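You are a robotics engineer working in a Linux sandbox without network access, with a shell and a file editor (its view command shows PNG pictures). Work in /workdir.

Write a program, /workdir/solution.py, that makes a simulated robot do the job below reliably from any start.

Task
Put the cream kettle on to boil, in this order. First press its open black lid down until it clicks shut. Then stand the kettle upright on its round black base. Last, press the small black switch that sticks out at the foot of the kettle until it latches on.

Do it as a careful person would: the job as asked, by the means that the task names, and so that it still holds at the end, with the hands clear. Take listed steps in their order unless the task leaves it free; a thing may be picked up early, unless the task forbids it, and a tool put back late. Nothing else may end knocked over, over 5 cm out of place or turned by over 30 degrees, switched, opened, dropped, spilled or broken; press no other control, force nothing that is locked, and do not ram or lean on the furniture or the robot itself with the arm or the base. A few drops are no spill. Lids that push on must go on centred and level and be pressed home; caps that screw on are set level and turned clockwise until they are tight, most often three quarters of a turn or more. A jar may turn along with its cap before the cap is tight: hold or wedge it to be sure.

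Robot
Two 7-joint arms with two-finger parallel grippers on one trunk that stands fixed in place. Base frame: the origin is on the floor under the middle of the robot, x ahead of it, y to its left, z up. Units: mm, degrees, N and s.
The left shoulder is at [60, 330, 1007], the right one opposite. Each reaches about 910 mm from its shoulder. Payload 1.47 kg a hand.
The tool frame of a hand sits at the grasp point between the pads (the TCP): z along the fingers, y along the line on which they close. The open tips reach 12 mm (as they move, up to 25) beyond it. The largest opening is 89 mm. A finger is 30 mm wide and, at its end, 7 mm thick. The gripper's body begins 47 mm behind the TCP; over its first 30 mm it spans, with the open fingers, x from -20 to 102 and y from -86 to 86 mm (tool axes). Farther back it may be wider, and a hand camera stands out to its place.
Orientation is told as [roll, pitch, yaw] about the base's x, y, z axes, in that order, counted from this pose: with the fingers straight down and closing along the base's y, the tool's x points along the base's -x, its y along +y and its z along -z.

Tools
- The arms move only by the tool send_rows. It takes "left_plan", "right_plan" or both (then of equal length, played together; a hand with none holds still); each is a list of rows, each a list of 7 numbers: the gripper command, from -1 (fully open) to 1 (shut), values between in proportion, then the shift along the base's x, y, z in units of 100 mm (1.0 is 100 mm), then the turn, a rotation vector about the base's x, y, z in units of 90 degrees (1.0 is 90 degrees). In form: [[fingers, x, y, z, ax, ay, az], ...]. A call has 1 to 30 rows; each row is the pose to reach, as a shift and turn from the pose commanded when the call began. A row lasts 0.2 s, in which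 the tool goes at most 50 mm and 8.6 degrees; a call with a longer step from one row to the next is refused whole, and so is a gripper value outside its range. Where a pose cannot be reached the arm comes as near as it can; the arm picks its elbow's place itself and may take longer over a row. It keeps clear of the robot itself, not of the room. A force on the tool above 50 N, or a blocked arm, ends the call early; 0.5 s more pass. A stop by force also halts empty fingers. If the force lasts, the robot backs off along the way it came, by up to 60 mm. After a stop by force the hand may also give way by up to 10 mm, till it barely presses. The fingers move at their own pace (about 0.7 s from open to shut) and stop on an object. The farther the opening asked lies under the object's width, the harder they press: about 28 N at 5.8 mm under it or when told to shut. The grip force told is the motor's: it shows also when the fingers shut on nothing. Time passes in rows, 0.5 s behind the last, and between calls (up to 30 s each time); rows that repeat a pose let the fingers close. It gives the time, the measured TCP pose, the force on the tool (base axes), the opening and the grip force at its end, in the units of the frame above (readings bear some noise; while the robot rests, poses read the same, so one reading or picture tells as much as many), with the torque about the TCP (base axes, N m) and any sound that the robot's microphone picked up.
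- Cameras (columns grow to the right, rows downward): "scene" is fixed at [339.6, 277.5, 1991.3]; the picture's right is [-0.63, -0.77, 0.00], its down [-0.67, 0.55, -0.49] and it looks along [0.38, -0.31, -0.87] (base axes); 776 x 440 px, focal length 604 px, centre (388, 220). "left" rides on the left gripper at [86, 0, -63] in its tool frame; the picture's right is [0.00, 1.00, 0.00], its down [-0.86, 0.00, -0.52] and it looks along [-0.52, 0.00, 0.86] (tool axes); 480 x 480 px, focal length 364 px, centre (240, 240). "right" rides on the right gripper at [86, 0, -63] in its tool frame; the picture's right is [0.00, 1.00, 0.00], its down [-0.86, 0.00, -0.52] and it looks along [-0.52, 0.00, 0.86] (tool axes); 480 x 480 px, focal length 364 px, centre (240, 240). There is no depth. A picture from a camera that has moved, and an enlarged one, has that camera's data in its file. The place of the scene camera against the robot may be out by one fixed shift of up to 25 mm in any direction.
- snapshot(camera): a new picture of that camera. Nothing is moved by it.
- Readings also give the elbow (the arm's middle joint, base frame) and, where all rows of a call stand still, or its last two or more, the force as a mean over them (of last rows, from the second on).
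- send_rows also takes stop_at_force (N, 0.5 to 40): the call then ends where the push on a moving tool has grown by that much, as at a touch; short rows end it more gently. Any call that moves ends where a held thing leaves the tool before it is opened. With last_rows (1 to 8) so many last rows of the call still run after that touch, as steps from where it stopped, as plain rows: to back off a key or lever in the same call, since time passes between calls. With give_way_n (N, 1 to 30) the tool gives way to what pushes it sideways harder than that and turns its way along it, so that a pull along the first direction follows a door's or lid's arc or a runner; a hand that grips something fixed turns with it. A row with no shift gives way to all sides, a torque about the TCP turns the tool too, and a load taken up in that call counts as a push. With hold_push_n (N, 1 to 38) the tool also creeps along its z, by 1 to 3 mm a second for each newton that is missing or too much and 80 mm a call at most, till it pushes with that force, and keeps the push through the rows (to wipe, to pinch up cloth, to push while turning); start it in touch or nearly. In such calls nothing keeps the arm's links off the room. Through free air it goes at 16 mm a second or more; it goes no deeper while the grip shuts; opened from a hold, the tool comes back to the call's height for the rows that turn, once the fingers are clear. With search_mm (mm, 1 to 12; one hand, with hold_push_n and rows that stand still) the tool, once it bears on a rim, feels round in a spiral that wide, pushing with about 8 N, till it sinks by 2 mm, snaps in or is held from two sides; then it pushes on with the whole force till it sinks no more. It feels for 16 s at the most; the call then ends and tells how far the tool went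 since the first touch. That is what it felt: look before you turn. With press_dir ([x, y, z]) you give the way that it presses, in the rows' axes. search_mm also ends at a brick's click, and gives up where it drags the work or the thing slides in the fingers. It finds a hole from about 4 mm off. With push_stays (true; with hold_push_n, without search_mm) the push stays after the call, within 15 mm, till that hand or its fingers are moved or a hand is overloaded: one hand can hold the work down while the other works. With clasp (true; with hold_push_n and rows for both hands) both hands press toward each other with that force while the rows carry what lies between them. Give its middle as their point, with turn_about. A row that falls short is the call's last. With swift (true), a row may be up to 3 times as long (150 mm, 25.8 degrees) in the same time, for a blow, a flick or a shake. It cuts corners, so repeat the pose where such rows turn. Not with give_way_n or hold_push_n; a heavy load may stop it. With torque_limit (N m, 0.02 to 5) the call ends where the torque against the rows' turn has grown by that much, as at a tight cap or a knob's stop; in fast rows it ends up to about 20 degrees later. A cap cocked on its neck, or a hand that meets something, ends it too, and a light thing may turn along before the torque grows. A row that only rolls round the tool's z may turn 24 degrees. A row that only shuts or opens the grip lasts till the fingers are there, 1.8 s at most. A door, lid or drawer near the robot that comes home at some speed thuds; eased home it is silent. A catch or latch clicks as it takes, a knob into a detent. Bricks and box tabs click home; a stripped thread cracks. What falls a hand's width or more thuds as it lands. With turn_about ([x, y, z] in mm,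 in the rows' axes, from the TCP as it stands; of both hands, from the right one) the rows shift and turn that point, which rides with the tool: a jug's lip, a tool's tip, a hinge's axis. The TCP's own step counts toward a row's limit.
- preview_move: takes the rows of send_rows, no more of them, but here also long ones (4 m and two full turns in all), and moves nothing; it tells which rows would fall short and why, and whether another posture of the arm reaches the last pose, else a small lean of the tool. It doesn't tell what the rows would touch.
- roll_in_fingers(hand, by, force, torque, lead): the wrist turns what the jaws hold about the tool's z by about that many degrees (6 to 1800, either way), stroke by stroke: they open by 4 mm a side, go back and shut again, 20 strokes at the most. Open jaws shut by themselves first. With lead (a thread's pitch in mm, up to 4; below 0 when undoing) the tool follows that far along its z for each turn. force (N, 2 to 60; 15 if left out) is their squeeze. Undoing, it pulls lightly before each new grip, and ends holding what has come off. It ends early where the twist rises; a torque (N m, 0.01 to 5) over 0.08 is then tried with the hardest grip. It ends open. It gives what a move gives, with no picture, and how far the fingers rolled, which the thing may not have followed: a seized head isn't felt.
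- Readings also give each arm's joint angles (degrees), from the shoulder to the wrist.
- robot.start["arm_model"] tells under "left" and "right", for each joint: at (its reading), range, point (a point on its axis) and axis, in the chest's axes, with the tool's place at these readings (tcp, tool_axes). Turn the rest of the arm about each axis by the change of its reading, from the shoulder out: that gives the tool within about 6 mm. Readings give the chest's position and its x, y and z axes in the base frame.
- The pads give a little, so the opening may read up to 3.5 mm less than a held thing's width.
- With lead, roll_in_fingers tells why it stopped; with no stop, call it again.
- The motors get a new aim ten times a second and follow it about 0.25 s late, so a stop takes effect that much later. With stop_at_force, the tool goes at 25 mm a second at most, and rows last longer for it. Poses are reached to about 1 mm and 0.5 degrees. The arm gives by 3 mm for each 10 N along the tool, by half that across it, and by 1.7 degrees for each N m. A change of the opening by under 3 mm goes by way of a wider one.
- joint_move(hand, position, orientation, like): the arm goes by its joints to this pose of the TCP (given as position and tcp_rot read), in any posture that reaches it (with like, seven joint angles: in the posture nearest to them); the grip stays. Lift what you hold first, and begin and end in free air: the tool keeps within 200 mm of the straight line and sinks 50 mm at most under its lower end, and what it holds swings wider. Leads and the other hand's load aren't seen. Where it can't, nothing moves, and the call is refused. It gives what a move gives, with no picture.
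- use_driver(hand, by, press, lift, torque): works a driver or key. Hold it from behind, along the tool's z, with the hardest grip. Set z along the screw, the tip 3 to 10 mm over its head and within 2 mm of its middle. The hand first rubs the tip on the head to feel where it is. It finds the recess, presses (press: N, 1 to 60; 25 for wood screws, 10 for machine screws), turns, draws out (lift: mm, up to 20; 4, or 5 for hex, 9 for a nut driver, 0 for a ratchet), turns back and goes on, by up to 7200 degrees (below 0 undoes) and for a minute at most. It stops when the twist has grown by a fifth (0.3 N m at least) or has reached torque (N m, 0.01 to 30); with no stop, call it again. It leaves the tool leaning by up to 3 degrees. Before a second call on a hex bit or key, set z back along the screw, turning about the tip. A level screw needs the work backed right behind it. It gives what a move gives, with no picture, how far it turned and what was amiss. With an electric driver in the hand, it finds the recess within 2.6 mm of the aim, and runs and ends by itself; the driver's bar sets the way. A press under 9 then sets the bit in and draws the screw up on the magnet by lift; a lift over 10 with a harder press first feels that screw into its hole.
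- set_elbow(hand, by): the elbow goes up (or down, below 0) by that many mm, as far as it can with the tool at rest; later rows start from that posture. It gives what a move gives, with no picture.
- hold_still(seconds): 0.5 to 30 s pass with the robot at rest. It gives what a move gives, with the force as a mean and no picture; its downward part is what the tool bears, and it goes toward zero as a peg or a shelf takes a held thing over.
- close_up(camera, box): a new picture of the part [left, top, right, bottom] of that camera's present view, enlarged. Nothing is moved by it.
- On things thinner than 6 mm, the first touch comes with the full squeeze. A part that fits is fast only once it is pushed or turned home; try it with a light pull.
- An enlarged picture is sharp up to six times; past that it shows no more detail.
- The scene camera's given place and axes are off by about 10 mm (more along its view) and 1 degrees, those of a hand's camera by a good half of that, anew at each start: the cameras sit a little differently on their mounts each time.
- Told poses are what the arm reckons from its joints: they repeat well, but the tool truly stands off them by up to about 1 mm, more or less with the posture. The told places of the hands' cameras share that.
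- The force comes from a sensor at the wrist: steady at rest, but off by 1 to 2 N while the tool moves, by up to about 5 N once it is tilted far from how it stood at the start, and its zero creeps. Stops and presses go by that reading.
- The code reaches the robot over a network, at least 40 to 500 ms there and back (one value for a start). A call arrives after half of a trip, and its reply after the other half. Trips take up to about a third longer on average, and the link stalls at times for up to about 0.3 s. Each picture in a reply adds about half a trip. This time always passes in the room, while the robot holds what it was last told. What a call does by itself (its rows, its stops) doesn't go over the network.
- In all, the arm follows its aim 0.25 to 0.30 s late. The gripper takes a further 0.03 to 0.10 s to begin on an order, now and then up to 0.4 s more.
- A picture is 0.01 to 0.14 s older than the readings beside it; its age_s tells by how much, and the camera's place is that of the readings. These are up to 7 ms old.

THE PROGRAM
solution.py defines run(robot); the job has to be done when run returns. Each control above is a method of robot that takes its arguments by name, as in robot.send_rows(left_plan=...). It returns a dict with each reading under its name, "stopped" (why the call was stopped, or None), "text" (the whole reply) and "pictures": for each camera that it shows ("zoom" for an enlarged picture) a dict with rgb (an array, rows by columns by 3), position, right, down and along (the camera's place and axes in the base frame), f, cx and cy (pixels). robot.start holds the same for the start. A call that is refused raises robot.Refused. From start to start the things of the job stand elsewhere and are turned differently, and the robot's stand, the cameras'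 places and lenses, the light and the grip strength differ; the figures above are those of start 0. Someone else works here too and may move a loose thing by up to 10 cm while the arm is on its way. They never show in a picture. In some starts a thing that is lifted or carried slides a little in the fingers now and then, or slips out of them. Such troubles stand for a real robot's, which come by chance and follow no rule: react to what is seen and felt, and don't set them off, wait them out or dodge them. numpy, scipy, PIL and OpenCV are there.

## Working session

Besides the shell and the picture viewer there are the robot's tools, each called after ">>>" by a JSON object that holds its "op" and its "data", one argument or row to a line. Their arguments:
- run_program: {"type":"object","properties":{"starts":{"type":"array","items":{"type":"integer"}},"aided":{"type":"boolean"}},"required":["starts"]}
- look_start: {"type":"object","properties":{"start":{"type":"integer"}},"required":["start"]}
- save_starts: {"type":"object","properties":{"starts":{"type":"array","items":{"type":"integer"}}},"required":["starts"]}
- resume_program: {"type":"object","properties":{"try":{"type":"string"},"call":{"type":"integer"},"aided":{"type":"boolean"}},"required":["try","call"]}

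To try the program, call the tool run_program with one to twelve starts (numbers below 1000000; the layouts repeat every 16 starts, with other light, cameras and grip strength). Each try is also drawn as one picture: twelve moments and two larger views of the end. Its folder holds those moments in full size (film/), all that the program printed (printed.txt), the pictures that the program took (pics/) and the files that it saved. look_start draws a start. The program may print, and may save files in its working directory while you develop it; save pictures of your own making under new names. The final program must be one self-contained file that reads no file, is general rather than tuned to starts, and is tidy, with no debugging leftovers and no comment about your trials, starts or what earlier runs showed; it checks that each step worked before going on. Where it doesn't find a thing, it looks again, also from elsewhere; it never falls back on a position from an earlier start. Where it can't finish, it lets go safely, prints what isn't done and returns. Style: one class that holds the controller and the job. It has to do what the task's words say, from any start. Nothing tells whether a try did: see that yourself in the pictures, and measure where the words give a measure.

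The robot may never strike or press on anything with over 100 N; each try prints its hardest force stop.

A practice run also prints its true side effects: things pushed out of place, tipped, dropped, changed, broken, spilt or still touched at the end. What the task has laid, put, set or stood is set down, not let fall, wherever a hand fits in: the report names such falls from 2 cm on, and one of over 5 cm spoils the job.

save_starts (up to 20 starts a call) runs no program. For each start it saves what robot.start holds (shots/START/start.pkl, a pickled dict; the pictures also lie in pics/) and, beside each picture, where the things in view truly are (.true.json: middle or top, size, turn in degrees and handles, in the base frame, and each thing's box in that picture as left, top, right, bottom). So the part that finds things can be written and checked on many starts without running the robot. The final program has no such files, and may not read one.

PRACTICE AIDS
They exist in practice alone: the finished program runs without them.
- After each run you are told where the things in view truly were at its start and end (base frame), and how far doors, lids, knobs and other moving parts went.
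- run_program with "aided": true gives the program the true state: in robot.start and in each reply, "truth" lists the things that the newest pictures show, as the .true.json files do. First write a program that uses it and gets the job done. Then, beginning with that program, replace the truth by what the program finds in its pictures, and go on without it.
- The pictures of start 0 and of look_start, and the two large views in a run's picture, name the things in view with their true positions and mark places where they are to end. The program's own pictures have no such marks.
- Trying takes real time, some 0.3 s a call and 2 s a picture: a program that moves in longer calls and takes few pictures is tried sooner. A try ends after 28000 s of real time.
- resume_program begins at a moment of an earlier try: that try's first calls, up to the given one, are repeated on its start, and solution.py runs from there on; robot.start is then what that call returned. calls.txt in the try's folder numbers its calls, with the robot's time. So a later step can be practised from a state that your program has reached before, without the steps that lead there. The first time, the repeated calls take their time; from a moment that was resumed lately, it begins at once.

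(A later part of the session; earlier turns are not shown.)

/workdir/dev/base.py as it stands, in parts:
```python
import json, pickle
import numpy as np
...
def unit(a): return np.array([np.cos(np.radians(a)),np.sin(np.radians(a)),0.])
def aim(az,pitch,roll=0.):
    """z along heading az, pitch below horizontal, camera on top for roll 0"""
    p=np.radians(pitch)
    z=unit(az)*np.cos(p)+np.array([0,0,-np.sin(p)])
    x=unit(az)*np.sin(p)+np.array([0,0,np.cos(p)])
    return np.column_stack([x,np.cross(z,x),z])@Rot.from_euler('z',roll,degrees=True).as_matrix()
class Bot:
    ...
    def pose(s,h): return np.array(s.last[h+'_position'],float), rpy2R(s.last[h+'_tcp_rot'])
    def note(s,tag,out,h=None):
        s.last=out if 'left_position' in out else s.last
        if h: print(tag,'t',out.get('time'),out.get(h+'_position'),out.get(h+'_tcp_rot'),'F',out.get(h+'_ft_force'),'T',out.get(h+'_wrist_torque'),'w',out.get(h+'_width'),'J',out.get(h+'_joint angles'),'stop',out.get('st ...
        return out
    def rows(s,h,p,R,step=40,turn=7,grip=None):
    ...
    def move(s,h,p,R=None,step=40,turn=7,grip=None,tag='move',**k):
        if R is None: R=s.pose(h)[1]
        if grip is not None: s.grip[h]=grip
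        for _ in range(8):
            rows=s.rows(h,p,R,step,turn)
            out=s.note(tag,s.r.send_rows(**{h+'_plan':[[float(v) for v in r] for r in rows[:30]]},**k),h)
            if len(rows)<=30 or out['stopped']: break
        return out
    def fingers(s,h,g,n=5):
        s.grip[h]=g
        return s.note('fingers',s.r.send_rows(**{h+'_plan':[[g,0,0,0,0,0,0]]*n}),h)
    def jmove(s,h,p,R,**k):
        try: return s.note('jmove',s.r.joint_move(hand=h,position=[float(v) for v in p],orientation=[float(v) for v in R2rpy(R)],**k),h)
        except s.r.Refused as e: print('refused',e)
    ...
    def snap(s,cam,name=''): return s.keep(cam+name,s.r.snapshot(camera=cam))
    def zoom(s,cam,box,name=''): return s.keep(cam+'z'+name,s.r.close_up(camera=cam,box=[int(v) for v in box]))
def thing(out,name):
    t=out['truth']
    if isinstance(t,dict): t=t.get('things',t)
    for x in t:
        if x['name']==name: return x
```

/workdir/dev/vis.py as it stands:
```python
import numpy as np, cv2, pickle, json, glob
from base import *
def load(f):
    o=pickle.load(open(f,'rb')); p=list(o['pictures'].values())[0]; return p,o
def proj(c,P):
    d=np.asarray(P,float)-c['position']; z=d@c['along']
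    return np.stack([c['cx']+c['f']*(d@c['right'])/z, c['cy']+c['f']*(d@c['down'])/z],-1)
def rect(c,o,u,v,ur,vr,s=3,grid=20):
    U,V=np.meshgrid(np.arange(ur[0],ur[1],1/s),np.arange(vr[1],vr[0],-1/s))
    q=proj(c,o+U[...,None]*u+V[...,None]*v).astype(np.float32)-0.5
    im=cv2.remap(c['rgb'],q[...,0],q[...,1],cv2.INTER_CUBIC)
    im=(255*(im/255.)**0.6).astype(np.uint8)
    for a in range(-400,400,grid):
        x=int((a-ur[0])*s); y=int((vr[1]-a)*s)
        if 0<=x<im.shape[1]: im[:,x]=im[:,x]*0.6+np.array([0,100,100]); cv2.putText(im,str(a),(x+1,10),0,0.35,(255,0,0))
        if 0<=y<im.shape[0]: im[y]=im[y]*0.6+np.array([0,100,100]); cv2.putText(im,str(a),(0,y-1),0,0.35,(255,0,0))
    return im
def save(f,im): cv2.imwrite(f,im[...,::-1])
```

```bash
cd /workdir; sed -e 's/"right joints allow[^"]*"//' -e 's/ J \[[^]]*\]//' -e 's/None//g' runs/003_start3/printed.txt | grep -v 'switch' | cut -c1-260 | head -48; ls runs/003_start3/*.pkl
```

```text
solution.py:60: UserWarning: Gimbal lock detected. Setting third angle to zero since it is not possible to uniquely determine all angles.
  b.jmove('left',[600,400,1130],aim(-65,0))
jmove t 2.8 [600.0, 400.4, 1129.5] [95.4, 90.0, -149.8] F [-0.4, -0.2, 1.1] T [0.14, 0.1, 0.05] w 88.8 stop  []
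fingers t 5.3 [301.0, -111.7, 1296.4] [-0.1, 0.0, -0.1] F [0.0, 0.0, 0.2] T [0.0, -0.01, 0.0] w 0.0 stop  []
jmove t 9.8 [608.4, 107.6, 1233.5] [0.0, 44.9, -169.9] F [-0.2, -0.6, -0.2] T [0.08, -0.04, 0.08] w 0.0 stop  []
move t 12.8 [667.1, 102.6, 1224.5] [0.0, 44.8, -169.8] F [0.0, -0.3, -0.2] T [0.04, -0.03, 0.04] w 0.0 stop  []
    kettle lid [686.0, 104.0, 1166.0] 81.8    [[665.0, 107.0, 1186.0]]
    kettle [708.0, 102.0, 1008.0]  174.0 0 [910.0, 1106.0] [[615.0, 112.0, 1023.0]]
move t 14.7 [688.2, 99.8, 1221.7] [0.3, 45.3, -170.0] F [-0.1, -0.2, 0.1] T [0.02, -0.06, 0.01] w 0.0 stop  []
    kettle lid [700.0, 102.0, 1162.0] 67.3    [[685.0, 105.0, 1186.0]]
    kettle [708.0, 102.0, 1008.0]  174.0 0 [910.0, 1106.0] [[615.0, 112.0, 1023.0]]
move t 16.7 [699.6, 97.4, 1218.8] [-0.2, 45.3, -170.3] F [0.9, -0.4, 2.2] T [0.02, -0.09, 0.01] w 0.0 stop  ['right hand out of reach, approached as far as the arm can: row 2 (row 2: the arm is stretched; short by 5.0 mm and 0.0 degrees)', ]
    kettle lid [707.0, 102.0, 1159.0] 59.7    [[695.0, 104.0, 1185.0]]
    kettle [708.0, 102.0, 1008.0]  174.0 0 [910.0, 1106.0] [[615.0, 112.0, 1023.0]]
move t 18.5 [704.8, 96.4, 1215.3] [-0.4, 45.6, -170.4] F [1.5, 0.0, 3.8] T [0.06, -0.04, 0.03] w 0.0 stop  ['right hand out of reach, approached as far as the arm can: row 2 (row 2: the arm is stretched; short by 9.0 mm and 0.0 degrees)', ]
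    kettle lid [709.0, 102.0, 1158.0] 57.8    [[697.0, 103.0, 1184.0]]
    kettle [708.0, 102.0, 1008.0]  174.0 0 [910.0, 1106.0] [[615.0, 112.0, 1023.0]]
move t 20.4 [711.0, 93.5, 1209.5] [-0.3, 45.6, -169.9] F [3.6, 0.6, 6.6] T [0.07, -0.12, 0.01] w 0.0 stop  ['right hand out of reach, approached as far as the arm can: row 2 (row 2: the arm is stretched; short by 10.0 mm and 0.0 degrees)', ]
    kettle lid [710.0, 100.0, 1153.0] 48.4    [[702.0, 101.0, 1181.0]]
    kettle [705.0, 102.0, 1009.0]  174.0 2 [908.0, 1110.0] [[612.0, 112.0, 1022.0]]
move t 22.3 [723.8, 92.0, 1190.0] [-0.3, 45.0, -170.5] F [3.4, -0.4, 2.3] T [0.05, -0.11, 0.02] w 0.0 stop  ['right hand out of reach, approached as far as the arm can: row 3 (row 3: the arm is stretched; short by 10.0 mm and 0.0 degrees)', ]
    kettle lid [709.0, 100.0, 1136.0] 22.6    [[712.0, 100.0, 1165.0]]
    kettle [697.0, 103.0, 1012.0]  173.0 6 [903.0, 1120.0] [[603.0, 113.0, 1018.0]]
move t 23.9 [725.2, 91.6, 1189.2] [-0.3, 45.2, -170.2] F [3.3, -0.3, 2.2] T [0.01, -0.12, -0.01] w 0.0 stop  ['right hand out of reach, approached as far as the arm can: row 1 (row 1: the arm is stretched; short by 7.0 mm and 0.0 degrees)', ]
    kettle lid [710.0, 100.0, 1136.0] 22.5    [[714.0, 100.0, 1164.0]]
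    kettle [698.0, 102.0, 1011.0]  173.0 5 [904.0, 1119.0] [[604.0, 113.0, 1018.0]]
move t 25.6 [729.5, 91.1, 1181.1] [-0.2, 45.1, -170.1] F [3.1, -0.3, 1.8] T [0.02, -0.1, 0.0] w 0.0 stop  ['right hand out of reach, approached as far as the arm can: row 2 (row 2: the arm is stretched; short by 9.0 mm and 0.0 degrees)', ]
move t 30.6 [757.9, 90.0, 1134.5] [-0.5, 44.8, -170.3] F [1.0, -1.4, -0.7] T [0.04, -0.03, 0.06] w 0.0 stop stopped in row 21 (right hand): the force on the tool changed by as much as was asked; the commanded pose now lies on the row's line, as far along as th
    kettle lid [712.0, 102.0, 1109.0] -0.0    [[728.0, 101.0, 1132.0]]
    kettle [684.0, 105.0, 1008.0]  174.0 0 [910.0, 1106.0] [[591.0, 114.0, 1023.0]]
move t 32.7 [759.8, 91.4, 1133.9] [-0.6, 45.3, -170.1] F [-1.0, -1.3, 6.6] T [0.08, 0.11, 0.05] w 0.0 stop  []
    kettle lid [712.0, 102.0, 1109.0] -0.0    [[728.0, 101.0, 1132.0]]
    kettle [684.0, 105.0, 1008.0]  174.0 0 [910.0, 1106.0] [[591.0, 114.0, 1023.0]]
move t 34.2 [760.1, 91.5, 1133.8] [-0.6, 45.4, -170.1] F [-1.1, -1.5, 5.4] T [0.09, 0.11, 0.09] w 0.0 stop  ['right hand out of reach, approached as far as the arm can: row 1 (row 1: the arm is stretched; short by 15.0 mm and 0.0 degrees)', ]
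    kettle lid [712.0, 102.0, 1109.0] -0.0    [[728.0, 101.0, 1132.0]]
    kettle [684.0, 105.0, 1008.0]  174.0 0 [910.0, 1106.0] [[591.0, 114.0, 1023.0]]
move t 37.3 [493.0, 124.7, 1183.8] [-0.5, 69.8, -170.7] F [0.2, -0.5, -0.4] T [0.05, -0.06, 0.07] w 88.8 stop  [, 'heard: click']
move t 38.9 [547.6, 105.5, 1079.4] [-1.3, 69.4, -170.9] F [-6.3, 2.9, 25.1] T [-0.28, 0.89, -0.07] w 88.8 stop  []
move t 41.0 [581.7, 105.0, 1062.2] [-2.9, 68.3, -173.0] F [-1.1, 1.6, -2.9] T [-0.04, -0.27, -0.17] w 88.8 stop stopped in row 5 (right hand): the force on the tool passed its limit at 50 N (the readings are from after the stop); the commanded pose is now the 
fingers t 45.0 [582.6, 104.1, 1071.7] [-5.7, 68.0, -175.6] F [-1.1, 0.4, -1.0] T [-0.01, -0.11, 0.17] w 24.0 stop  [, 'stops so far: 1, the hardest at 50 N']
    kettle lid [670.0, 124.0, 1109.0] -0.0    [[685.0, 129.0, 1132.0]]
    kettle [642.0, 119.0, 1008.0]  -167.0 0 [910.0, 1106.0] [[551.0, 98.0, 1024.0]]
move t 48.3 [621.7, 112.9, 1054.1] [-0.5, 70.3, -170.6] F [-3.3, -0.3, 9.7] T [-0.29, 0.18, 0.13] w 12.7 stop  [, 'stops so far: 1, the hardest at 50 N']
    kettle lid [706.0, 131.0, 1109.0] -0.0    [[722.0, 134.0, 1132.0]]
    kettle [678.0, 126.0, 1008.0]  -169.0 0 [910.0, 1106.0] [[587.0, 107.0, 1023.0]]
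move t 50.0 [621.8, 113.0, 1054.0] [-0.6, 70.4, -170.7] F [-3.4, 0.6, 17.7] T [-0.42, 0.48, -0.01] w 12.7 stop  [, 'stops so far: 1, the hardest at 50 N']
    kettle lid [706.0, 131.0, 1109.0] -0.0    [[722.0, 134.0, 1132.0]]
    kettle [678.0, 126.0, 1008.0]  -169.0 0 [910.0, 1106.0] [[587.0, 107.0, 1023.0]]
runs/003_start3/k_00_left.pkl
runs/003_start3/k_01_right.pkl
runs/003_start3/k_02_left.pkl
runs/003_start3/k_03_left.pkl
runs/003_start3/k_04_left.pkl
runs/003_start3/k_05_left.pkl
runs/003_start3/k_06_left.pkl
runs/003_start3/k_07_left.pkl
runs/003_start3/k_08_left.pkl
runs/003_start3/k_09_left.pkl
runs/003_start3/k_10_left.pkl
runs/003_start3/k_11_left.pkl
runs/003_start3/k_12_right.pkl
runs/003_start3/k_13_right.pkl
runs/003_start3/k_14_left.pkl
runs/003_start3/k_15_left.pkl
runs/003_start3/k_16_left.pkl
runs/003_start3/k_17_left.pkl
runs/003_start3/k_18_left.pkl
runs/003_start3/k_19_left.pkl
runs/003_start3/k_20_right.pkl
runs/003_start3/k_21_left.pkl
runs/003_start3/k_22_left.pkl
```

View /workdir/runs/003_start3/film.png

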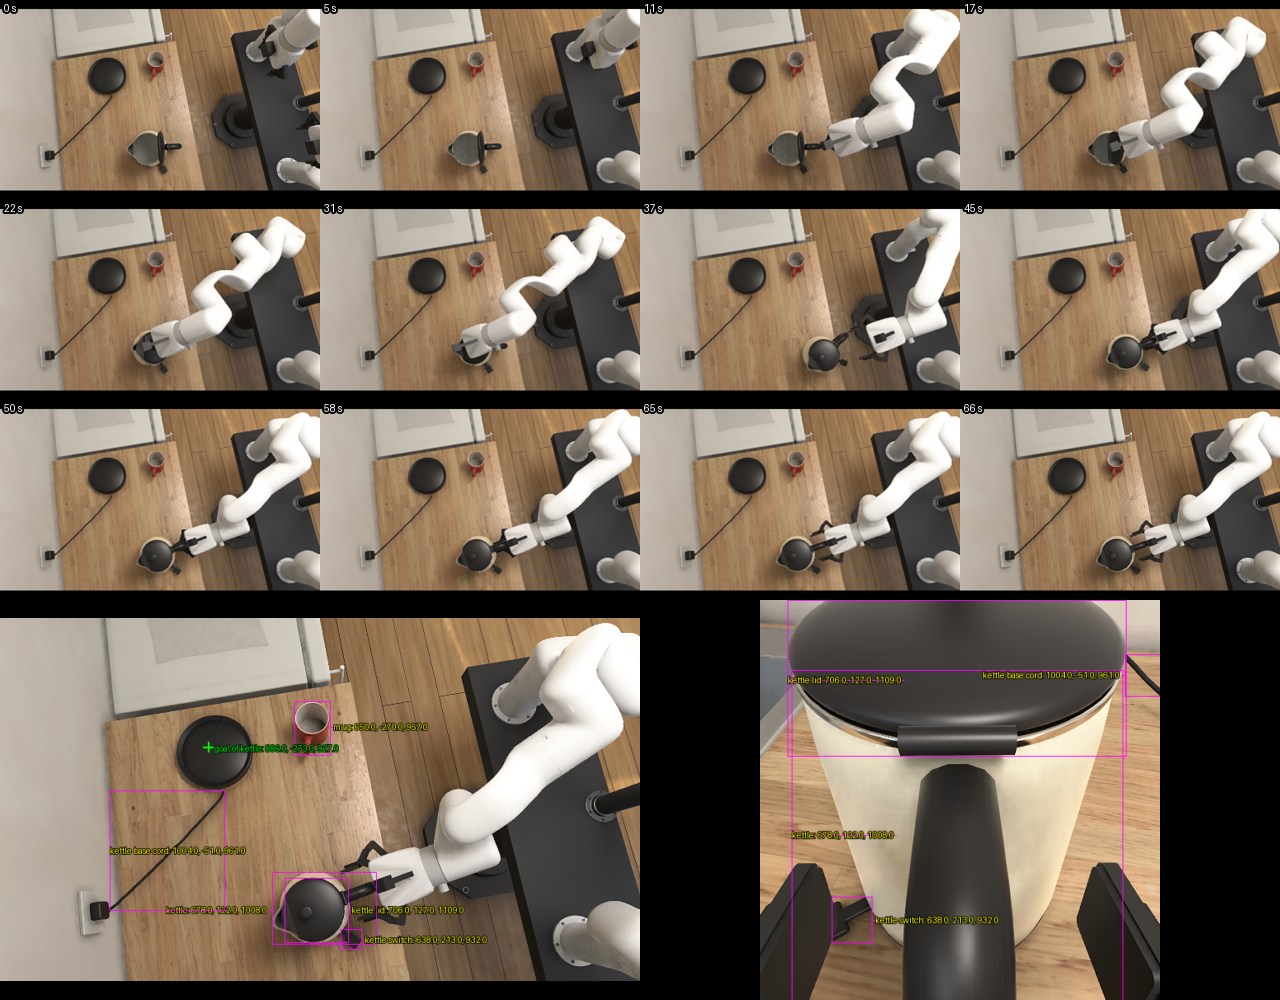

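```bash
cd /workdir; grep -n "t 30.6\|t 32.7\|t 37.3" runs/003_start3/printed.txt | cut -c150-700; cd dev; python3 - <<'E'
from vis import *
c0=np.array([708,102,910.])-31.5*unit(174)
ims=[]
for n in (2,3,5,7,9,11):
    p,o=load(f'../runs/003_start3/k_{n:02d}_left.pkl'); ims.append(rect(p,c0,unit(174),np.array([0,0,1.]),(-80,180),(150,400),s=2))
save('../pics/a.png',np.vstack([np.hstack(ims[:3]),np.hstack(ims[3:])]))
E
```

```text
2] stop stopped in row 21 (right hand): the force on the tool changed by as much as was asked; the commanded pose now lies on the row's line, as far along as the tool got ["right joints allow a turn about the tool's z of: [150.0, -200.0]", 'heard: click', "stopped in row 21 (right hand): the force on the tool changed by as much as was asked; the commanded pose now lies on the row's line, as far along as the tool got"]
] stop None ["right joints allow a turn about the tool's z of: [150.0, -200.0]"]
 94.0] stop None ["right joints allow a turn about the tool's z of: [80.0, -260.0]", 'heard: click']
```

View /workdir/pics/a.png

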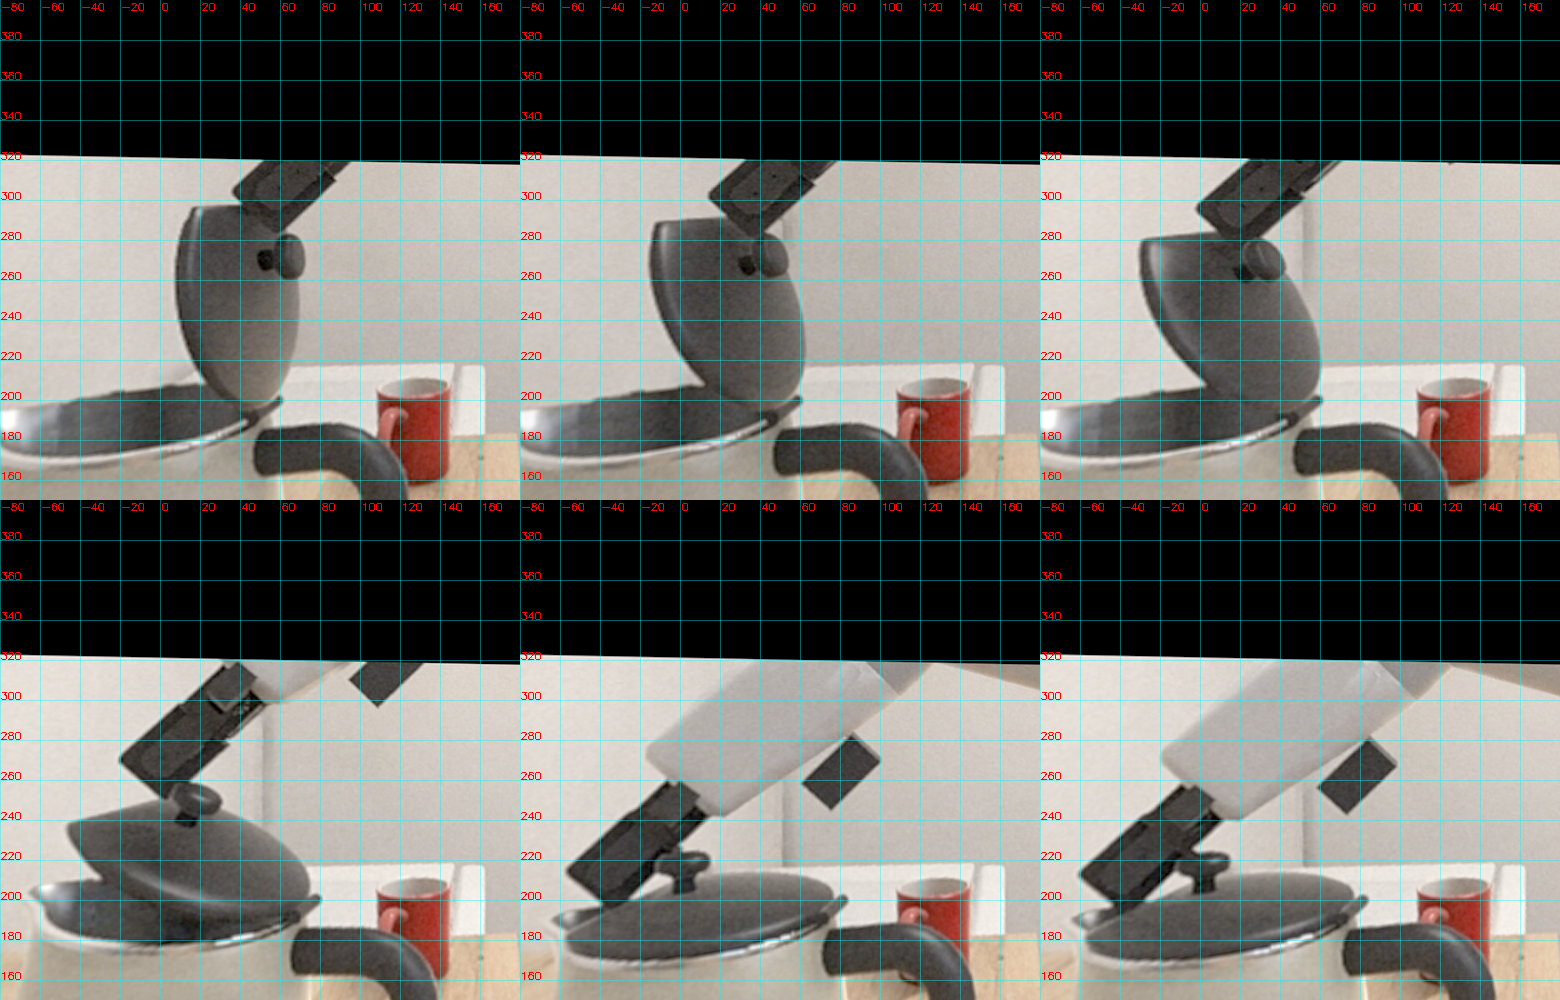

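```bash
cd /workdir; cat >> dev/base.py <<'E'
Z=np.array([0,0,1.])
SH={'left':np.array([60,330,1007.]),'right':np.array([60,-330,1007.])}
def stretch(h,p,R):
    d=np.asarray(p)-247*R[:,2]-SH[h]; a=d@R[:,2]; l=np.linalg.norm(d-a*R[:,2])
    return float(np.hypot(a,l-76))
def st(b,cam='scene'):
    o=b.snap(cam); s=''
    for t in o['truth']:
        if t['name']=='kettle': s+=f" K {t['centre']} yaw {t['yaw']} tilt {t['tilt']} z {t['foot_top_z']} H {t['handles'][0]}"
        if t['name']=='kettle lid': s+=f" lid {t['now']} knob {t['handles'][0]}"
        if t['name']=='kettle switch': s+=f" sw {t['now']} {t['handles'][0]}"
    print('     ',s); return o
def kpose(o):
    k=thing(o,'kettle'); c=np.array(k['centre'])-31.5*unit(k['yaw']); c[2]=k['foot_top_z'][0]
    return c,k['yaw']
def path(b,h,poses,tag='path',**k):
    p0,Ra=b.pose(h); rows=[[b.grip[h],*((p-p0)/100),*(Rot.from_matrix(R@Ra.T).as_rotvec(degrees=True)/90)] for p,R in poses]
    return b.note(tag,b.r.send_rows(**{h+'_plan':[[float(v) for v in r] for r in rows]},**k),h)
E
python3 - <<'E'
import re
s=open('/workdir/dev/base.py').read()
s=s.replace("""'J',out.get(h+'_joint angles'),'stop',out.get('stopped'),[l for l in out['text'].split('\\n') if not l.startswith(('left_','right_','chest','time'))])""","""[l[:110] for l in out['text'].split('\\n') if not l.startswith(('left_','right_','chest','time','left joints','right joints','stops so'))])""")
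s=s.replace("import json, pickle","import json, pickle, warnings\nwarnings.simplefilter('ignore')")
open('/workdir/dev/base.py','w').write(s)
E
cat > dev/x3.py <<'E'
def lidpts():
    P=[]
    for s in np.arange(3,101,3.):
        for t in np.arange(-58,59,3.):
            q=np.hypot(s-61,t)
            if q<59: P.append([s,t,3+8*(1-(q/59)**2)])
    for a in np.arange(0,6.28,0.3):
        for r,n in ((0,28),(6,27.5),(10,26),(12,23)): P.append([77+r*np.cos(a),r*np.sin(a),n])
    return np.array(P)
def lidpath(c,yaw,R,angles,s0=77):
    u=unit(yaw); t=np.cross(Z,u); L=lidpts(); out=[]
    for a in np.radians(angles):
        S=-u*np.cos(a)+Z*np.sin(a); N=u*np.sin(a)+Z*np.cos(a); H=c+61*u+199*Z
        W=H+L[:,:1]*S+L[:,1:2]*t+L[:,2:]*N
        for n in np.arange(90,0,-0.5):
            p=H+s0*S+n*N-20*R[:,2]
            q=(W-p)@R
            if np.any((abs(q[:,0])<15)&(abs(q[:,1])<9)&(q[:,2]<25)&(q[:,2]>-47)): break
        out.append((p,N))
    return out
def run(robot):
    b=Bot(robot)
    c,yaw=kpose(robot.start); u=unit(yaw)
    h='left'
    b.jmove('right',[600,-80,1190],aim(55,0))
    b.fingers(h,1)
    R=aim(-10,40)
    A=[82,76,70,64,58,52,46,40,34,28,22,16,10]
    P=lidpath(c,yaw,R,A); print([round(stretch(h,p,R)) for p,_ in P])
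    p0=P[0][0]+12*P[0][1]
    b.jmove(h,p0+[-150,0,80],R); b.move(h,p0+[0,0,50],R); b.move(h,p0,R,step=15); st(b,'right')
    for i in range(0,12,2):
        path(b,h,[(p,R) for p,_ in P[i:i+3]]); st(b,'right')
    pe=lidpath(c,yaw,R,[0])[0][0]
    b.move(h,pe-8*Z,R,step=3,stop_at_force=8); o=st(b,'right')
    b.move(h,pe+50*Z,R,step=15); o=st(b,'right'); c,yaw=kpose(o); u=unit(yaw)
    b.zoom('right',[120,40,360,280])
    b.fingers(h,-0.4)
    knob=c-16*u+222*Z
    az=35; R=aim(az,35); g=knob-12*R[:,2]+8*Z; print(stretch(h,g,R),stretch(h,g,aim(az-90,35)))
    b.move(h,g+50*Z,R); b.snap('right'); b.snap('left'); b.move(h,g,R,step=10); st(b,'right'); b.snap('left')
    b.fingers(h,1); st(b,'right')
    for k in range(3):
        ps=[]
        for d in np.arange(k*30+5,k*30+31,5):
            Q=Rot.from_euler('z',-d,degrees=True).as_matrix(); ps.append((c+Q@(g-c),Q@R))
        path(b,h,ps); st(b,'right')
    b.fingers(h,-0.4); st(b,'right')
    b.move(h,b.pose(h)[0]+60*Z,step=20); o=st(b,'right')
    b.jmove(h,[520,330,1250],aim(-40,10)); b.snap('left'); b.fingers('right',1); b.snap('left'); b.snap('right')
E
cat dev/base.py dev/x3.py > solution.py
```

```text
(no output)
```

>>> {"op": "run_program", "data": {
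  "starts": [4],
  "aided": true
}}

```text
start 4: the program ran to its end; ended at 53 s after 47 calls; force stops 0; side effects: none; picture: runs/004_start4/film.png
truly, at the start (base frame, mm): kettle lid middle [808.0, 227.0, 1166.0], turned to 81.8 degrees (shut 0.0, open 82.0); kettle middle [788.0, 236.0, 1008.0], turned -26.0 degrees; kettle base top [942.0, -200.0, 927.0], turned -22.0 degrees; kettle switch middle [767.0, 139.0, 932.0], turned to 0.0 degrees (shut 0.0, open 14.0)
truly, at the end (base frame, mm): kettle lid middle [766.0, 255.0, 1109.0], turned to -0.0 degrees (shut 0.0, open 82.0); kettle middle [789.0, 239.0, 1008.0], turned -34.0 degrees; kettle base top [942.0, -200.0, 927.0], turned -22.0 degrees; kettle switch middle [755.0, 145.0, 932.0], turned to 0.0 degrees (shut 0.0, open 14.0); mug middle [600.0, -320.0, 957.0], turned 70.0 degrees; top sink unit drawer middle [725.0, -129.0, 778.0], slid to 0.0 (shut 0.0, open 475.0)
truly, parts that move: kettle lid turns from 0 (shut) to 82 (open) degrees: 81.8 at the start, -0 to 81.8 on the way, -0 at the end; kettle switch turns from 0 (shut) to 14 (open) degrees: 0 at the start, 0 to 0 on the way, 0 at the end; top sink unit drawer slides from 0 (shut) to 475 (open) mm: 0 at the start, 0 to 0 on the way, 0 at the end; tap spout turns from 0 (shut) to 60 (open) degrees: 0 at the start, 0 to 0 on the way, 0 at the end; tap lever turns from 0 (shut) to 40 (open) degrees: 0 at the start, 0 to 0 on the way, 0 at the end
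 -0.15] w 0.0 []
       lid -0.0 knob [749.0, 256.0, 1132.0] K [788.0, 236.0, 1008.0] yaw -26.0 tilt 0 z [910.0, 1106.0] H [872.0, 194.0, 1023.0] sw 0.0 [767.0, 134.0, 936.0]
fingers t 28.5 [729.1, 259.8, 1205.4] [0.0, 48.9, 170.1] F [0.3, 1.3, -1.9] T [-0.15, -0.19, -0.15] w 62.5 []
540.4797072893942 558.0670566400436
move t 31.3 [738.0, 252.2, 1196.4] [-0.1, 55.3, -145.2] F [1.3, 1.2, -3.6] T [0.16, -0.26, -0.03] w 62.5 []
move t 34.2 [736.4, 250.6, 1147.3] [0.1, 54.8, -145.1] F [1.2, 1.3, -3.9] T [0.17, -0.3, -0.05] w 62.5 []
       lid -0.0 knob [749.0, 256.0, 1132.0] K [788.0, 236.0, 1008.0] yaw -26.0 tilt 0 z [910.0, 1106.0] H [872.0, 194.0, 1023.0] sw 0.0 [767.0, 134.0, 936.0]
fingers t 36.7 [736.6, 249.5, 1148.1] [0.2, 54.8, -145.1] F [2.0, -1.3, -3.9] T [0.15, -0.35, -0.09] w 23.5 []
       lid -0.0 knob [747.0, 257.0, 1132.0] K [787.0, 237.0, 1008.0] yaw -27.0 tilt 0 z [910.0, 1106.0] H [871.0, 195.0, 1023.0] sw 0.0 [766.0, 135.0, 936.0]
path t 38.8 [740.9, 262.9, 1147.9] [0.6, 54.9, -174.1] F [-1.1, -0.1, -0.4] T [-0.17, -0.32, 0.07] w 23.5 []
       lid -0.0 knob [751.0, 264.0, 1132.0] K [787.0, 239.0, 1008.0] yaw -34.0 tilt 0 z [910.0, 1106.0] H [865.0, 186.0, 1023.0] sw 0.0 [753.0, 140.0, 936.0]
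path t 40.9 [748.1, 266.0, 1148.6] [0.0, 55.2, 155.2] F [-4.3, -3.3, 3.8] T [-0.3, 0.04, 0.0] w 23.5 []
       lid -0.0 knob [752.0, 264.0, 1133.0] K [788.0, 239.0, 1008.0] yaw -34.0 tilt 0 z [910.0, 1107.0] H [865.0, 186.0, 1023.0] sw 0.0 [753.0, 140.0, 937.0]
path t 43.0 [760.9, 270.7, 1152.4] [-0.7, 55.0, 123.9] F [-5.8, -4.6, 10.6] T [0.02, 0.18, 0.27] w 23.2 []
       lid -0.0 knob [760.0, 273.0, 1136.0] K [792.0, 243.0, 1011.0] yaw -34.0 tilt 3 z [908.0, 1115.0] H [870.0, 191.0, 1026.0] sw 0.0 [754.0, 142.0, 945.0]
fingers t 46.3 [760.3, 270.4, 1151.9] [-1.4, 54.9, 123.3] F [-0.7, 0.2, 1.3] T [0.12, 0.04, 0.05] w 62.0 []
       lid -0.0 knob [752.0, 264.0, 1132.0] K [789.0, 239.0, 1008.0] yaw -34.0 tilt 0 z [910.0, 1106.0] H [866.0, 187.0, 1023.0] sw 0.0 [755.0, 140.0, 936.0]
move t 47.7 [763.1, 276.1, 1202.9] [-0.4, 54.9, 124.6] F [-0.7, 0.3, 1.1] T [0.1, 0.03, 0.04] w 62.0 []
       lid -0.0 knob [752.0, 264.0, 1132.0] K [789.0, 239.0, 1008.0] yaw -34.0 tilt 0 z [910.0, 1106.0] H [866.0, 187.0, 1023.0] sw 0.0 [755.0, 140.0, 936.0]
jmove t 50.2 [519.4, 330.0, 1249.8] [1.4, 80.1, 141.3] F [-0.2, 0.3, 0.5] T [0.05, 0.04, -0.02] w 62.0 []
fingers t 52.7 [599.8, -80.0, 1190.4] [-39.2, 90.0, -163.9] F [0.3, -4.5, 3.6] T [-0.37, 0.31, 0.51] w 0.0 []
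```

```bash
cd /workdir; cat $(ls -d runs/* | tail -1)/printed.txt | cut -c1-250
```

```text
jmove t 3.1 [600.2, -80.1, 1190.5] [-169.2, 89.7, 66.0] F [0.3, -4.7, 4.2] T [-0.44, 0.36, 0.52] w 88.8 []
fingers t 5.5 [271.8, 169.0, 1296.8] [-0.1, 0.0, 0.0] F [0.0, 0.3, 0.0] T [-0.03, -0.01, 0.01] w 0.0 []
[627, 619, 610, 601, 592, 582, 574, 565, 556, 548, 538, 529, 520]
jmove t 9.2 [701.0, 201.3, 1287.8] [0.3, 50.0, 170.1] F [0.2, 1.6, -1.9] T [-0.17, -0.19, -0.17] w 0.0 []
move t 11.0 [831.2, 201.3, 1259.4] [-0.2, 49.9, 169.9] F [0.4, 1.2, -1.6] T [-0.15, -0.16, -0.15] w 0.0 ['left hand out of reach, approached as far as the arm can: row 4 (row 4: the arm is stretched; short by 19.0 mm']
move t 12.5 [850.0, 200.6, 1208.7] [-0.2, 50.0, 169.8] F [0.1, 1.2, -1.6] T [-0.13, -0.18, -0.15] w 0.0 []
       lid 81.8 knob [826.0, 217.0, 1186.0] K [788.0, 236.0, 1008.0] yaw -26.0 tilt 0 z [910.0, 1106.0] H [872.0, 194.0, 1023.0] sw 0.0 [767.0, 134.0, 936.0]
path t 13.9 [817.6, 217.0, 1209.6] [-0.2, 49.9, 169.9] F [0.4, 1.4, -1.8] T [-0.15, -0.18, -0.16] w 0.0 ['heard: click']
       lid -0.0 knob [749.0, 256.0, 1132.0] K [788.0, 236.0, 1008.0] yaw -26.0 tilt 0 z [910.0, 1106.0] H [872.0, 194.0, 1023.0] sw 0.0 [767.0, 134.0, 936.0]
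path t 15.4 [798.1, 226.4, 1212.2] [0.2, 50.4, 170.1] F [0.5, 1.1, -1.8] T [-0.13, -0.16, -0.14] w 0.0 []
       lid -0.0 knob [749.0, 256.0, 1132.0] K [788.0, 236.0, 1008.0] yaw -26.0 tilt 0 z [910.0, 1106.0] H [872.0, 194.0, 1023.0] sw 0.0 [767.0, 134.0, 936.0]
path t 16.9 [779.7, 234.7, 1207.6] [-0.2, 49.9, 169.9] F [0.3, 1.2, -1.8] T [-0.15, -0.17, -0.15] w 0.0 []
       lid -0.0 knob [749.0, 256.0, 1132.0] K [788.0, 236.0, 1008.0] yaw -26.0 tilt 0 z [910.0, 1106.0] H [872.0, 194.0, 1023.0] sw 0.0 [767.0, 134.0, 936.0]
path t 18.4 [763.7, 242.5, 1202.0] [0.5, 49.8, 170.3] F [0.3, 1.3, -1.8] T [-0.14, -0.18, -0.16] w 0.0 []
       lid -0.0 knob [749.0, 256.0, 1132.0] K [788.0, 236.0, 1008.0] yaw -26.0 tilt 0 z [910.0, 1106.0] H [872.0, 194.0, 1023.0] sw 0.0 [767.0, 134.0, 936.0]
path t 19.9 [749.8, 250.5, 1190.2] [-0.2, 50.0, 169.9] F [0.4, 1.4, -2.3] T [-0.17, -0.23, -0.19] w 0.0 []
       lid -0.0 knob [749.0, 256.0, 1132.0] K [788.0, 236.0, 1008.0] yaw -26.0 tilt 0 z [910.0, 1106.0] H [872.0, 194.0, 1023.0] sw 0.0 [767.0, 134.0, 936.0]
path t 21.4 [737.5, 255.8, 1178.7] [-0.2, 50.1, 169.9] F [0.3, 1.3, -1.6] T [-0.15, -0.18, -0.15] w 0.0 []
       lid -0.0 knob [749.0, 256.0, 1132.0] K [788.0, 236.0, 1008.0] yaw -26.0 tilt 0 z [910.0, 1106.0] H [872.0, 194.0, 1023.0] sw 0.0 [767.0, 134.0, 936.0]
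move t 24.1 [731.9, 259.2, 1163.2] [0.1, 51.1, 170.1] F [3.3, 0.4, 6.0] T [-0.19, -0.32, -0.16] w 0.0 []
       lid -0.0 knob [749.0, 256.0, 1132.0] K [788.0, 236.0, 1008.0] yaw -26.0 tilt 0 z [910.0, 1106.0] H [872.0, 194.0, 1023.0] sw 0.0 [767.0, 134.0, 936.0]
move t 25.8 [729.0, 260.2, 1204.9] [0.3, 49.1, 170.3] F [0.4, 1.3, -2.1] T [-0.16, -0.2, -0.15] w 0.0 []
       lid -0.0 knob [749.0, 256.0, 1132.0] K [788.0, 236.0, 1008.0] yaw -26.0 tilt 0 z [910.0, 1106.0] H [872.0, 194.0, 1023.0] sw 0.0 [767.0, 134.0, 936.0]
fingers t 28.5 [729.1, 259.8, 1205.4] [0.0, 48.9, 170.1] F [0.3, 1.3, -1.9] T [-0.15, -0.19, -0.15] w 62.5 []
540.4797072893942 558.0670566400436
move t 31.3 [738.0, 252.2, 1196.4] [-0.1, 55.3, -145.2] F [1.3, 1.2, -3.6] T [0.16, -0.26, -0.03] w 62.5 []
move t 34.2 [736.4, 250.6, 1147.3] [0.1, 54.8, -145.1] F [1.2, 1.3, -3.9] T [0.17, -0.3, -0.05] w 62.5 []
       lid -0.0 knob [749.0, 256.0, 1132.0] K [788.0, 236.0, 1008.0] yaw -26.0 tilt 0 z [910.0, 1106.0] H [872.0, 194.0, 1023.0] sw 0.0 [767.0, 134.0, 936.0]
fingers t 36.7 [736.6, 249.5, 1148.1] [0.2, 54.8, -145.1] F [2.0, -1.3, -3.9] T [0.15, -0.35, -0.09] w 23.5 []
       lid -0.0 knob [747.0, 257.0, 1132.0] K [787.0, 237.0, 1008.0] yaw -27.0 tilt 0 z [910.0, 1106.0] H [871.0, 195.0, 1023.0] sw 0.0 [766.0, 135.0, 936.0]
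path t 38.8 [740.9, 262.9, 1147.9] [0.6, 54.9, -174.1] F [-1.1, -0.1, -0.4] T [-0.17, -0.32, 0.07] w 23.5 []
       lid -0.0 knob [751.0, 264.0, 1132.0] K [787.0, 239.0, 1008.0] yaw -34.0 tilt 0 z [910.0, 1106.0] H [865.0, 186.0, 1023.0] sw 0.0 [753.0, 140.0, 936.0]
path t 40.9 [748.1, 266.0, 1148.6] [0.0, 55.2, 155.2] F [-4.3, -3.3, 3.8] T [-0.3, 0.04, 0.0] w 23.5 []
       lid -0.0 knob [752.0, 264.0, 1133.0] K [788.0, 239.0, 1008.0] yaw -34.0 tilt 0 z [910.0, 1107.0] H [865.0, 186.0, 1023.0] sw 0.0 [753.0, 140.0, 937.0]
path t 43.0 [760.9, 270.7, 1152.4] [-0.7, 55.0, 123.9] F [-5.8, -4.6, 10.6] T [0.02, 0.18, 0.27] w 23.2 []
       lid -0.0 knob [760.0, 273.0, 1136.0] K [792.0, 243.0, 1011.0] yaw -34.0 tilt 3 z [908.0, 1115.0] H [870.0, 191.0, 1026.0] sw 0.0 [754.0, 142.0, 945.0]
fingers t 46.3 [760.3, 270.4, 1151.9] [-1.4, 54.9, 123.3] F [-0.7, 0.2, 1.3] T [0.12, 0.04, 0.05] w 62.0 []
       lid -0.0 knob [752.0, 264.0, 1132.0] K [789.0, 239.0, 1008.0] yaw -34.0 tilt 0 z [910.0, 1106.0] H [866.0, 187.0, 1023.0] sw 0.0 [755.0, 140.0, 936.0]
move t 47.7 [763.1, 276.1, 1202.9] [-0.4, 54.9, 124.6] F [-0.7, 0.3, 1.1] T [0.1, 0.03, 0.04] w 62.0 []
       lid -0.0 knob [752.0, 264.0, 1132.0] K [789.0, 239.0, 1008.0] yaw -34.0 tilt 0 z [910.0, 1106.0] H [866.0, 187.0, 1023.0] sw 0.0 [755.0, 140.0, 936.0]
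jmove t 50.2 [519.4, 330.0, 1249.8] [1.4, 80.1, 141.3] F [-0.2, 0.3, 0.5] T [0.05, 0.04, -0.02] w 62.0 []
fingers t 52.7 [599.8, -80.0, 1190.4] [-39.2, 90.0, -163.9] F [0.3, -4.5, 3.6] T [-0.37, 0.31, 0.51] w 0.0 []
```

```bash
cd /workdir; sed -n '1,/^def run/p' dev/x3.py | head -n -1 >> dev/base.py; cat > dev/x4.py <<'E'
def run(robot):
    b=Bot(robot)
    c,yaw=kpose(robot.start); u=unit(yaw)
    h='right'
    b.jmove('left',[620,250,1100],aim(-75,0))
    b.fingers(h,1)
    R=aim(10,30)
    A=[84,82,80,78,76,74,72,70,68,66,64,60,55]
    P=lidpath(c,yaw,R,A); print([round(stretch(h,p,R)) for p,_ in P])
    p0=P[0][0]+12*P[0][1]
    b.jmove(h,p0+[-80,0,20],R); b.move(h,p0,R,step=15); st(b,'left')
    for p,_ in P:
        b.move(h,p,R,step=1.5); o=st(b,'left')
        if thing(o,'kettle lid')['now']<30: break
    pe=lidpath(c,yaw,R,[0])[0][0]
    b.move(h,pe+20*Z,R,step=15)
    b.move(h,pe-8*Z,R,step=3,stop_at_force=8); o=st(b,'left')
    b.move(h,pe+50*Z,R,step=15); o=st(b,'left'); c,yaw=kpose(o); u=unit(yaw)
    b.move(h,c+230*u+260*Z,aim(yaw+180,20),grip=-0.4)
    for pitch,gz,deep in ((20,130,5),(20,165,12),(45,165,12)):
        R=aim(yaw+180,pitch)
        g=c+(124 if gz<150 else 118)*u+gz*Z+(deep-5)*R[:,2]
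        b.move(h,g-70*R[:,2],R); b.snap(h)
        b.move(h,g,R,step=15); b.snap(h)
        b.fingers(h,1); st(b,'left')
        for dz in (10,20,35):
            b.move(h,g+dz*Z,R,step=5); st(b,'left')
        b.note('hold',robot.hold_still(seconds=3),h); st(b,'left'); b.snap(h)
        b.move(h,g,R,step=5); st(b,'left')
        b.fingers(h,-0.4); o=st(b,'left'); c,yaw=kpose(o); u=unit(yaw)
        b.move(h,g-70*R[:,2],R)
E
cat dev/base.py dev/x4.py > solution.py
```

```text
(no output)
```

>>> {"op": "run_program", "data": {
  "starts": [5],
  "aided": true
}}

```text
start 5: the program ran to its end; ended at 94 s after 83 calls; force stops 0; side effects: none; picture: runs/005_start5/film.png
truly, at the start (base frame, mm): kettle lid middle [608.0, -39.0, 1166.0], turned to 81.8 degrees (shut 0.0, open 82.0); kettle middle [630.0, -41.0, 1008.0], turned 172.0 degrees; kettle base top [967.0, -152.0, 927.0], turned -54.0 degrees; kettle switch middle [619.0, 58.0, 932.0], turned to 0.0 degrees (shut 0.0, open 14.0)
truly, at the end (base frame, mm): kettle lid middle [655.0, -47.0, 1109.0], turned to -0.0 degrees (shut 0.0, open 82.0); kettle middle [627.0, -43.0, 1008.0], turned 173.0 degrees; kettle base top [967.0, -152.0, 927.0], turned -54.0 degrees; kettle switch middle [615.0, 56.0, 932.0], turned to 0.0 degrees (shut 0.0, open 14.0); mug middle [600.0, -270.0, 957.0], turned 70.0 degrees
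truly, parts that move: kettle lid turns from 0 (shut) to 82 (open) degrees: 81.8 at the start, -0 to 81.8 on the way, -0 at the end; kettle switch turns from 0 (shut) to 14 (open) degrees: 0 at the start, 0 to 0 on the way, 0 at the end; top sink unit drawer slides from 0 (shut) to 475 (open) mm: 0 at the start, 0 to 0 on the way, 0 at the end; second sink unit drawer slides from 0 (shut) to 475 (open) mm: 0 at the start, 0 to 0 on the way, 0 at the end
 172.5] F [0.1, 0.3, -0.1] T [-0.02, -0.01, -0.05] w 62.0 []
       lid -0.0 knob [672.0, -47.0, 1132.0] K [628.0, -42.0, 1008.0] yaw 173.0 tilt 0 z [910.0, 1106.0] H [536.0, -30.0, 1023.0] sw 0.0 [614.0, 62.0, 936.0]
move t 72.4 [484.8, -23.6, 1096.4] [0.4, 69.9, 173.2] F [0.3, 0.4, -0.3] T [-0.03, -0.03, -0.06] w 62.0 []
move t 73.9 [498.0, -25.4, 1119.3] [-0.1, 45.2, 172.9] F [0.4, 0.4, 0.0] T [-0.05, 0.03, -0.05] w 62.0 []
move t 76.0 [547.5, -32.5, 1070.2] [-0.2, 45.3, 172.8] F [0.1, 0.1, -0.3] T [-0.02, -0.01, -0.02] w 62.0 []
fingers t 78.3 [546.6, -31.8, 1070.0] [-0.1, 44.9, 173.0] F [-1.7, 1.6, -0.1] T [-0.23, 0.23, -0.07] w 23.2 []
       lid -0.0 knob [672.0, -47.0, 1132.0] K [628.0, -42.0, 1008.0] yaw 174.0 tilt 0 z [910.0, 1106.0] H [535.0, -32.0, 1023.0] sw 0.0 [613.0, 61.0, 936.0]
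move t 79.8 [548.3, -33.6, 1076.9] [0.0, 44.5, 173.0] F [1.4, -0.1, -9.1] T [-0.02, 0.21, -0.04] w 23.2 []
       lid -0.0 knob [676.0, -49.0, 1134.0] K [627.0, -43.0, 1012.0] yaw 174.0 tilt 2 z [909.0, 1114.0] H [535.0, -33.0, 1031.0] sw 0.0 [610.0, 61.0, 942.0]
move t 81.4 [547.1, -31.0, 1090.8] [0.3, 45.2, 173.2] F [0.9, 0.2, -9.1] T [0.04, 0.18, 0.02] w 23.2 []
       lid -0.0 knob [678.0, -48.0, 1138.0] K [620.0, -41.0, 1019.0] yaw 173.0 tilt 7 z [910.0, 1129.0] H [529.0, -30.0, 1045.0] sw 0.0 [597.0, 63.0, 951.0]
move t 82.9 [546.2, -32.2, 1107.4] [-0.1, 45.5, 172.9] F [0.2, 0.2, -7.4] T [-0.07, 0.17, -0.08] w 23.2 []
       lid -0.0 knob [680.0, -50.0, 1140.0] K [610.0, -41.0, 1029.0] yaw 173.0 tilt 13 z [909.0, 1148.0] H [522.0, -30.0, 1064.0] sw 0.0 [581.0, 65.0, 965.0]
hold t 86.8 [546.1, -32.3, 1107.3] [-0.1, 45.5, 172.8] F [0.1, 0.0, -7.0] T [-0.04, 0.08, -0.06] w 23.2 []
       lid -0.0 knob [680.0, -50.0, 1140.0] K [610.0, -41.0, 1029.0] yaw 173.0 tilt 13 z [909.0, 1148.0] H [522.0, -30.0, 1064.0] sw -0.0 [580.0, 65.0, 965.0]
move t 89.5 [546.6, -32.0, 1071.0] [-0.3, 45.3, 172.9] F [-0.2, 1.1, -4.2] T [0.05, -0.13, 0.03] w 23.2 []
       lid -0.0 knob [672.0, -48.0, 1132.0] K [628.0, -43.0, 1008.0] yaw 173.0 tilt 0 z [910.0, 1106.0] H [535.0, -32.0, 1023.0] sw 0.0 [614.0, 60.0, 936.0]
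fingers t 92.5 [546.2, -32.5, 1071.0] [-0.2, 45.3, 173.1] F [0.2, 0.4, -0.1] T [-0.04, 0.01, -0.05] w 62.0 []
       lid -0.0 knob [671.0, -48.0, 1132.0] K [627.0, -43.0, 1008.0] yaw 173.0 tilt 0 z [910.0, 1106.0] H [535.0, -32.0, 1023.0] sw 0.0 [613.0, 60.0, 936.0]
move t 94.0 [499.4, -25.2, 1118.8] [0.1, 44.5, 172.9] F [0.4, 0.4, -0.1] T [-0.04, 0.04, -0.05] w 62.0 []
```

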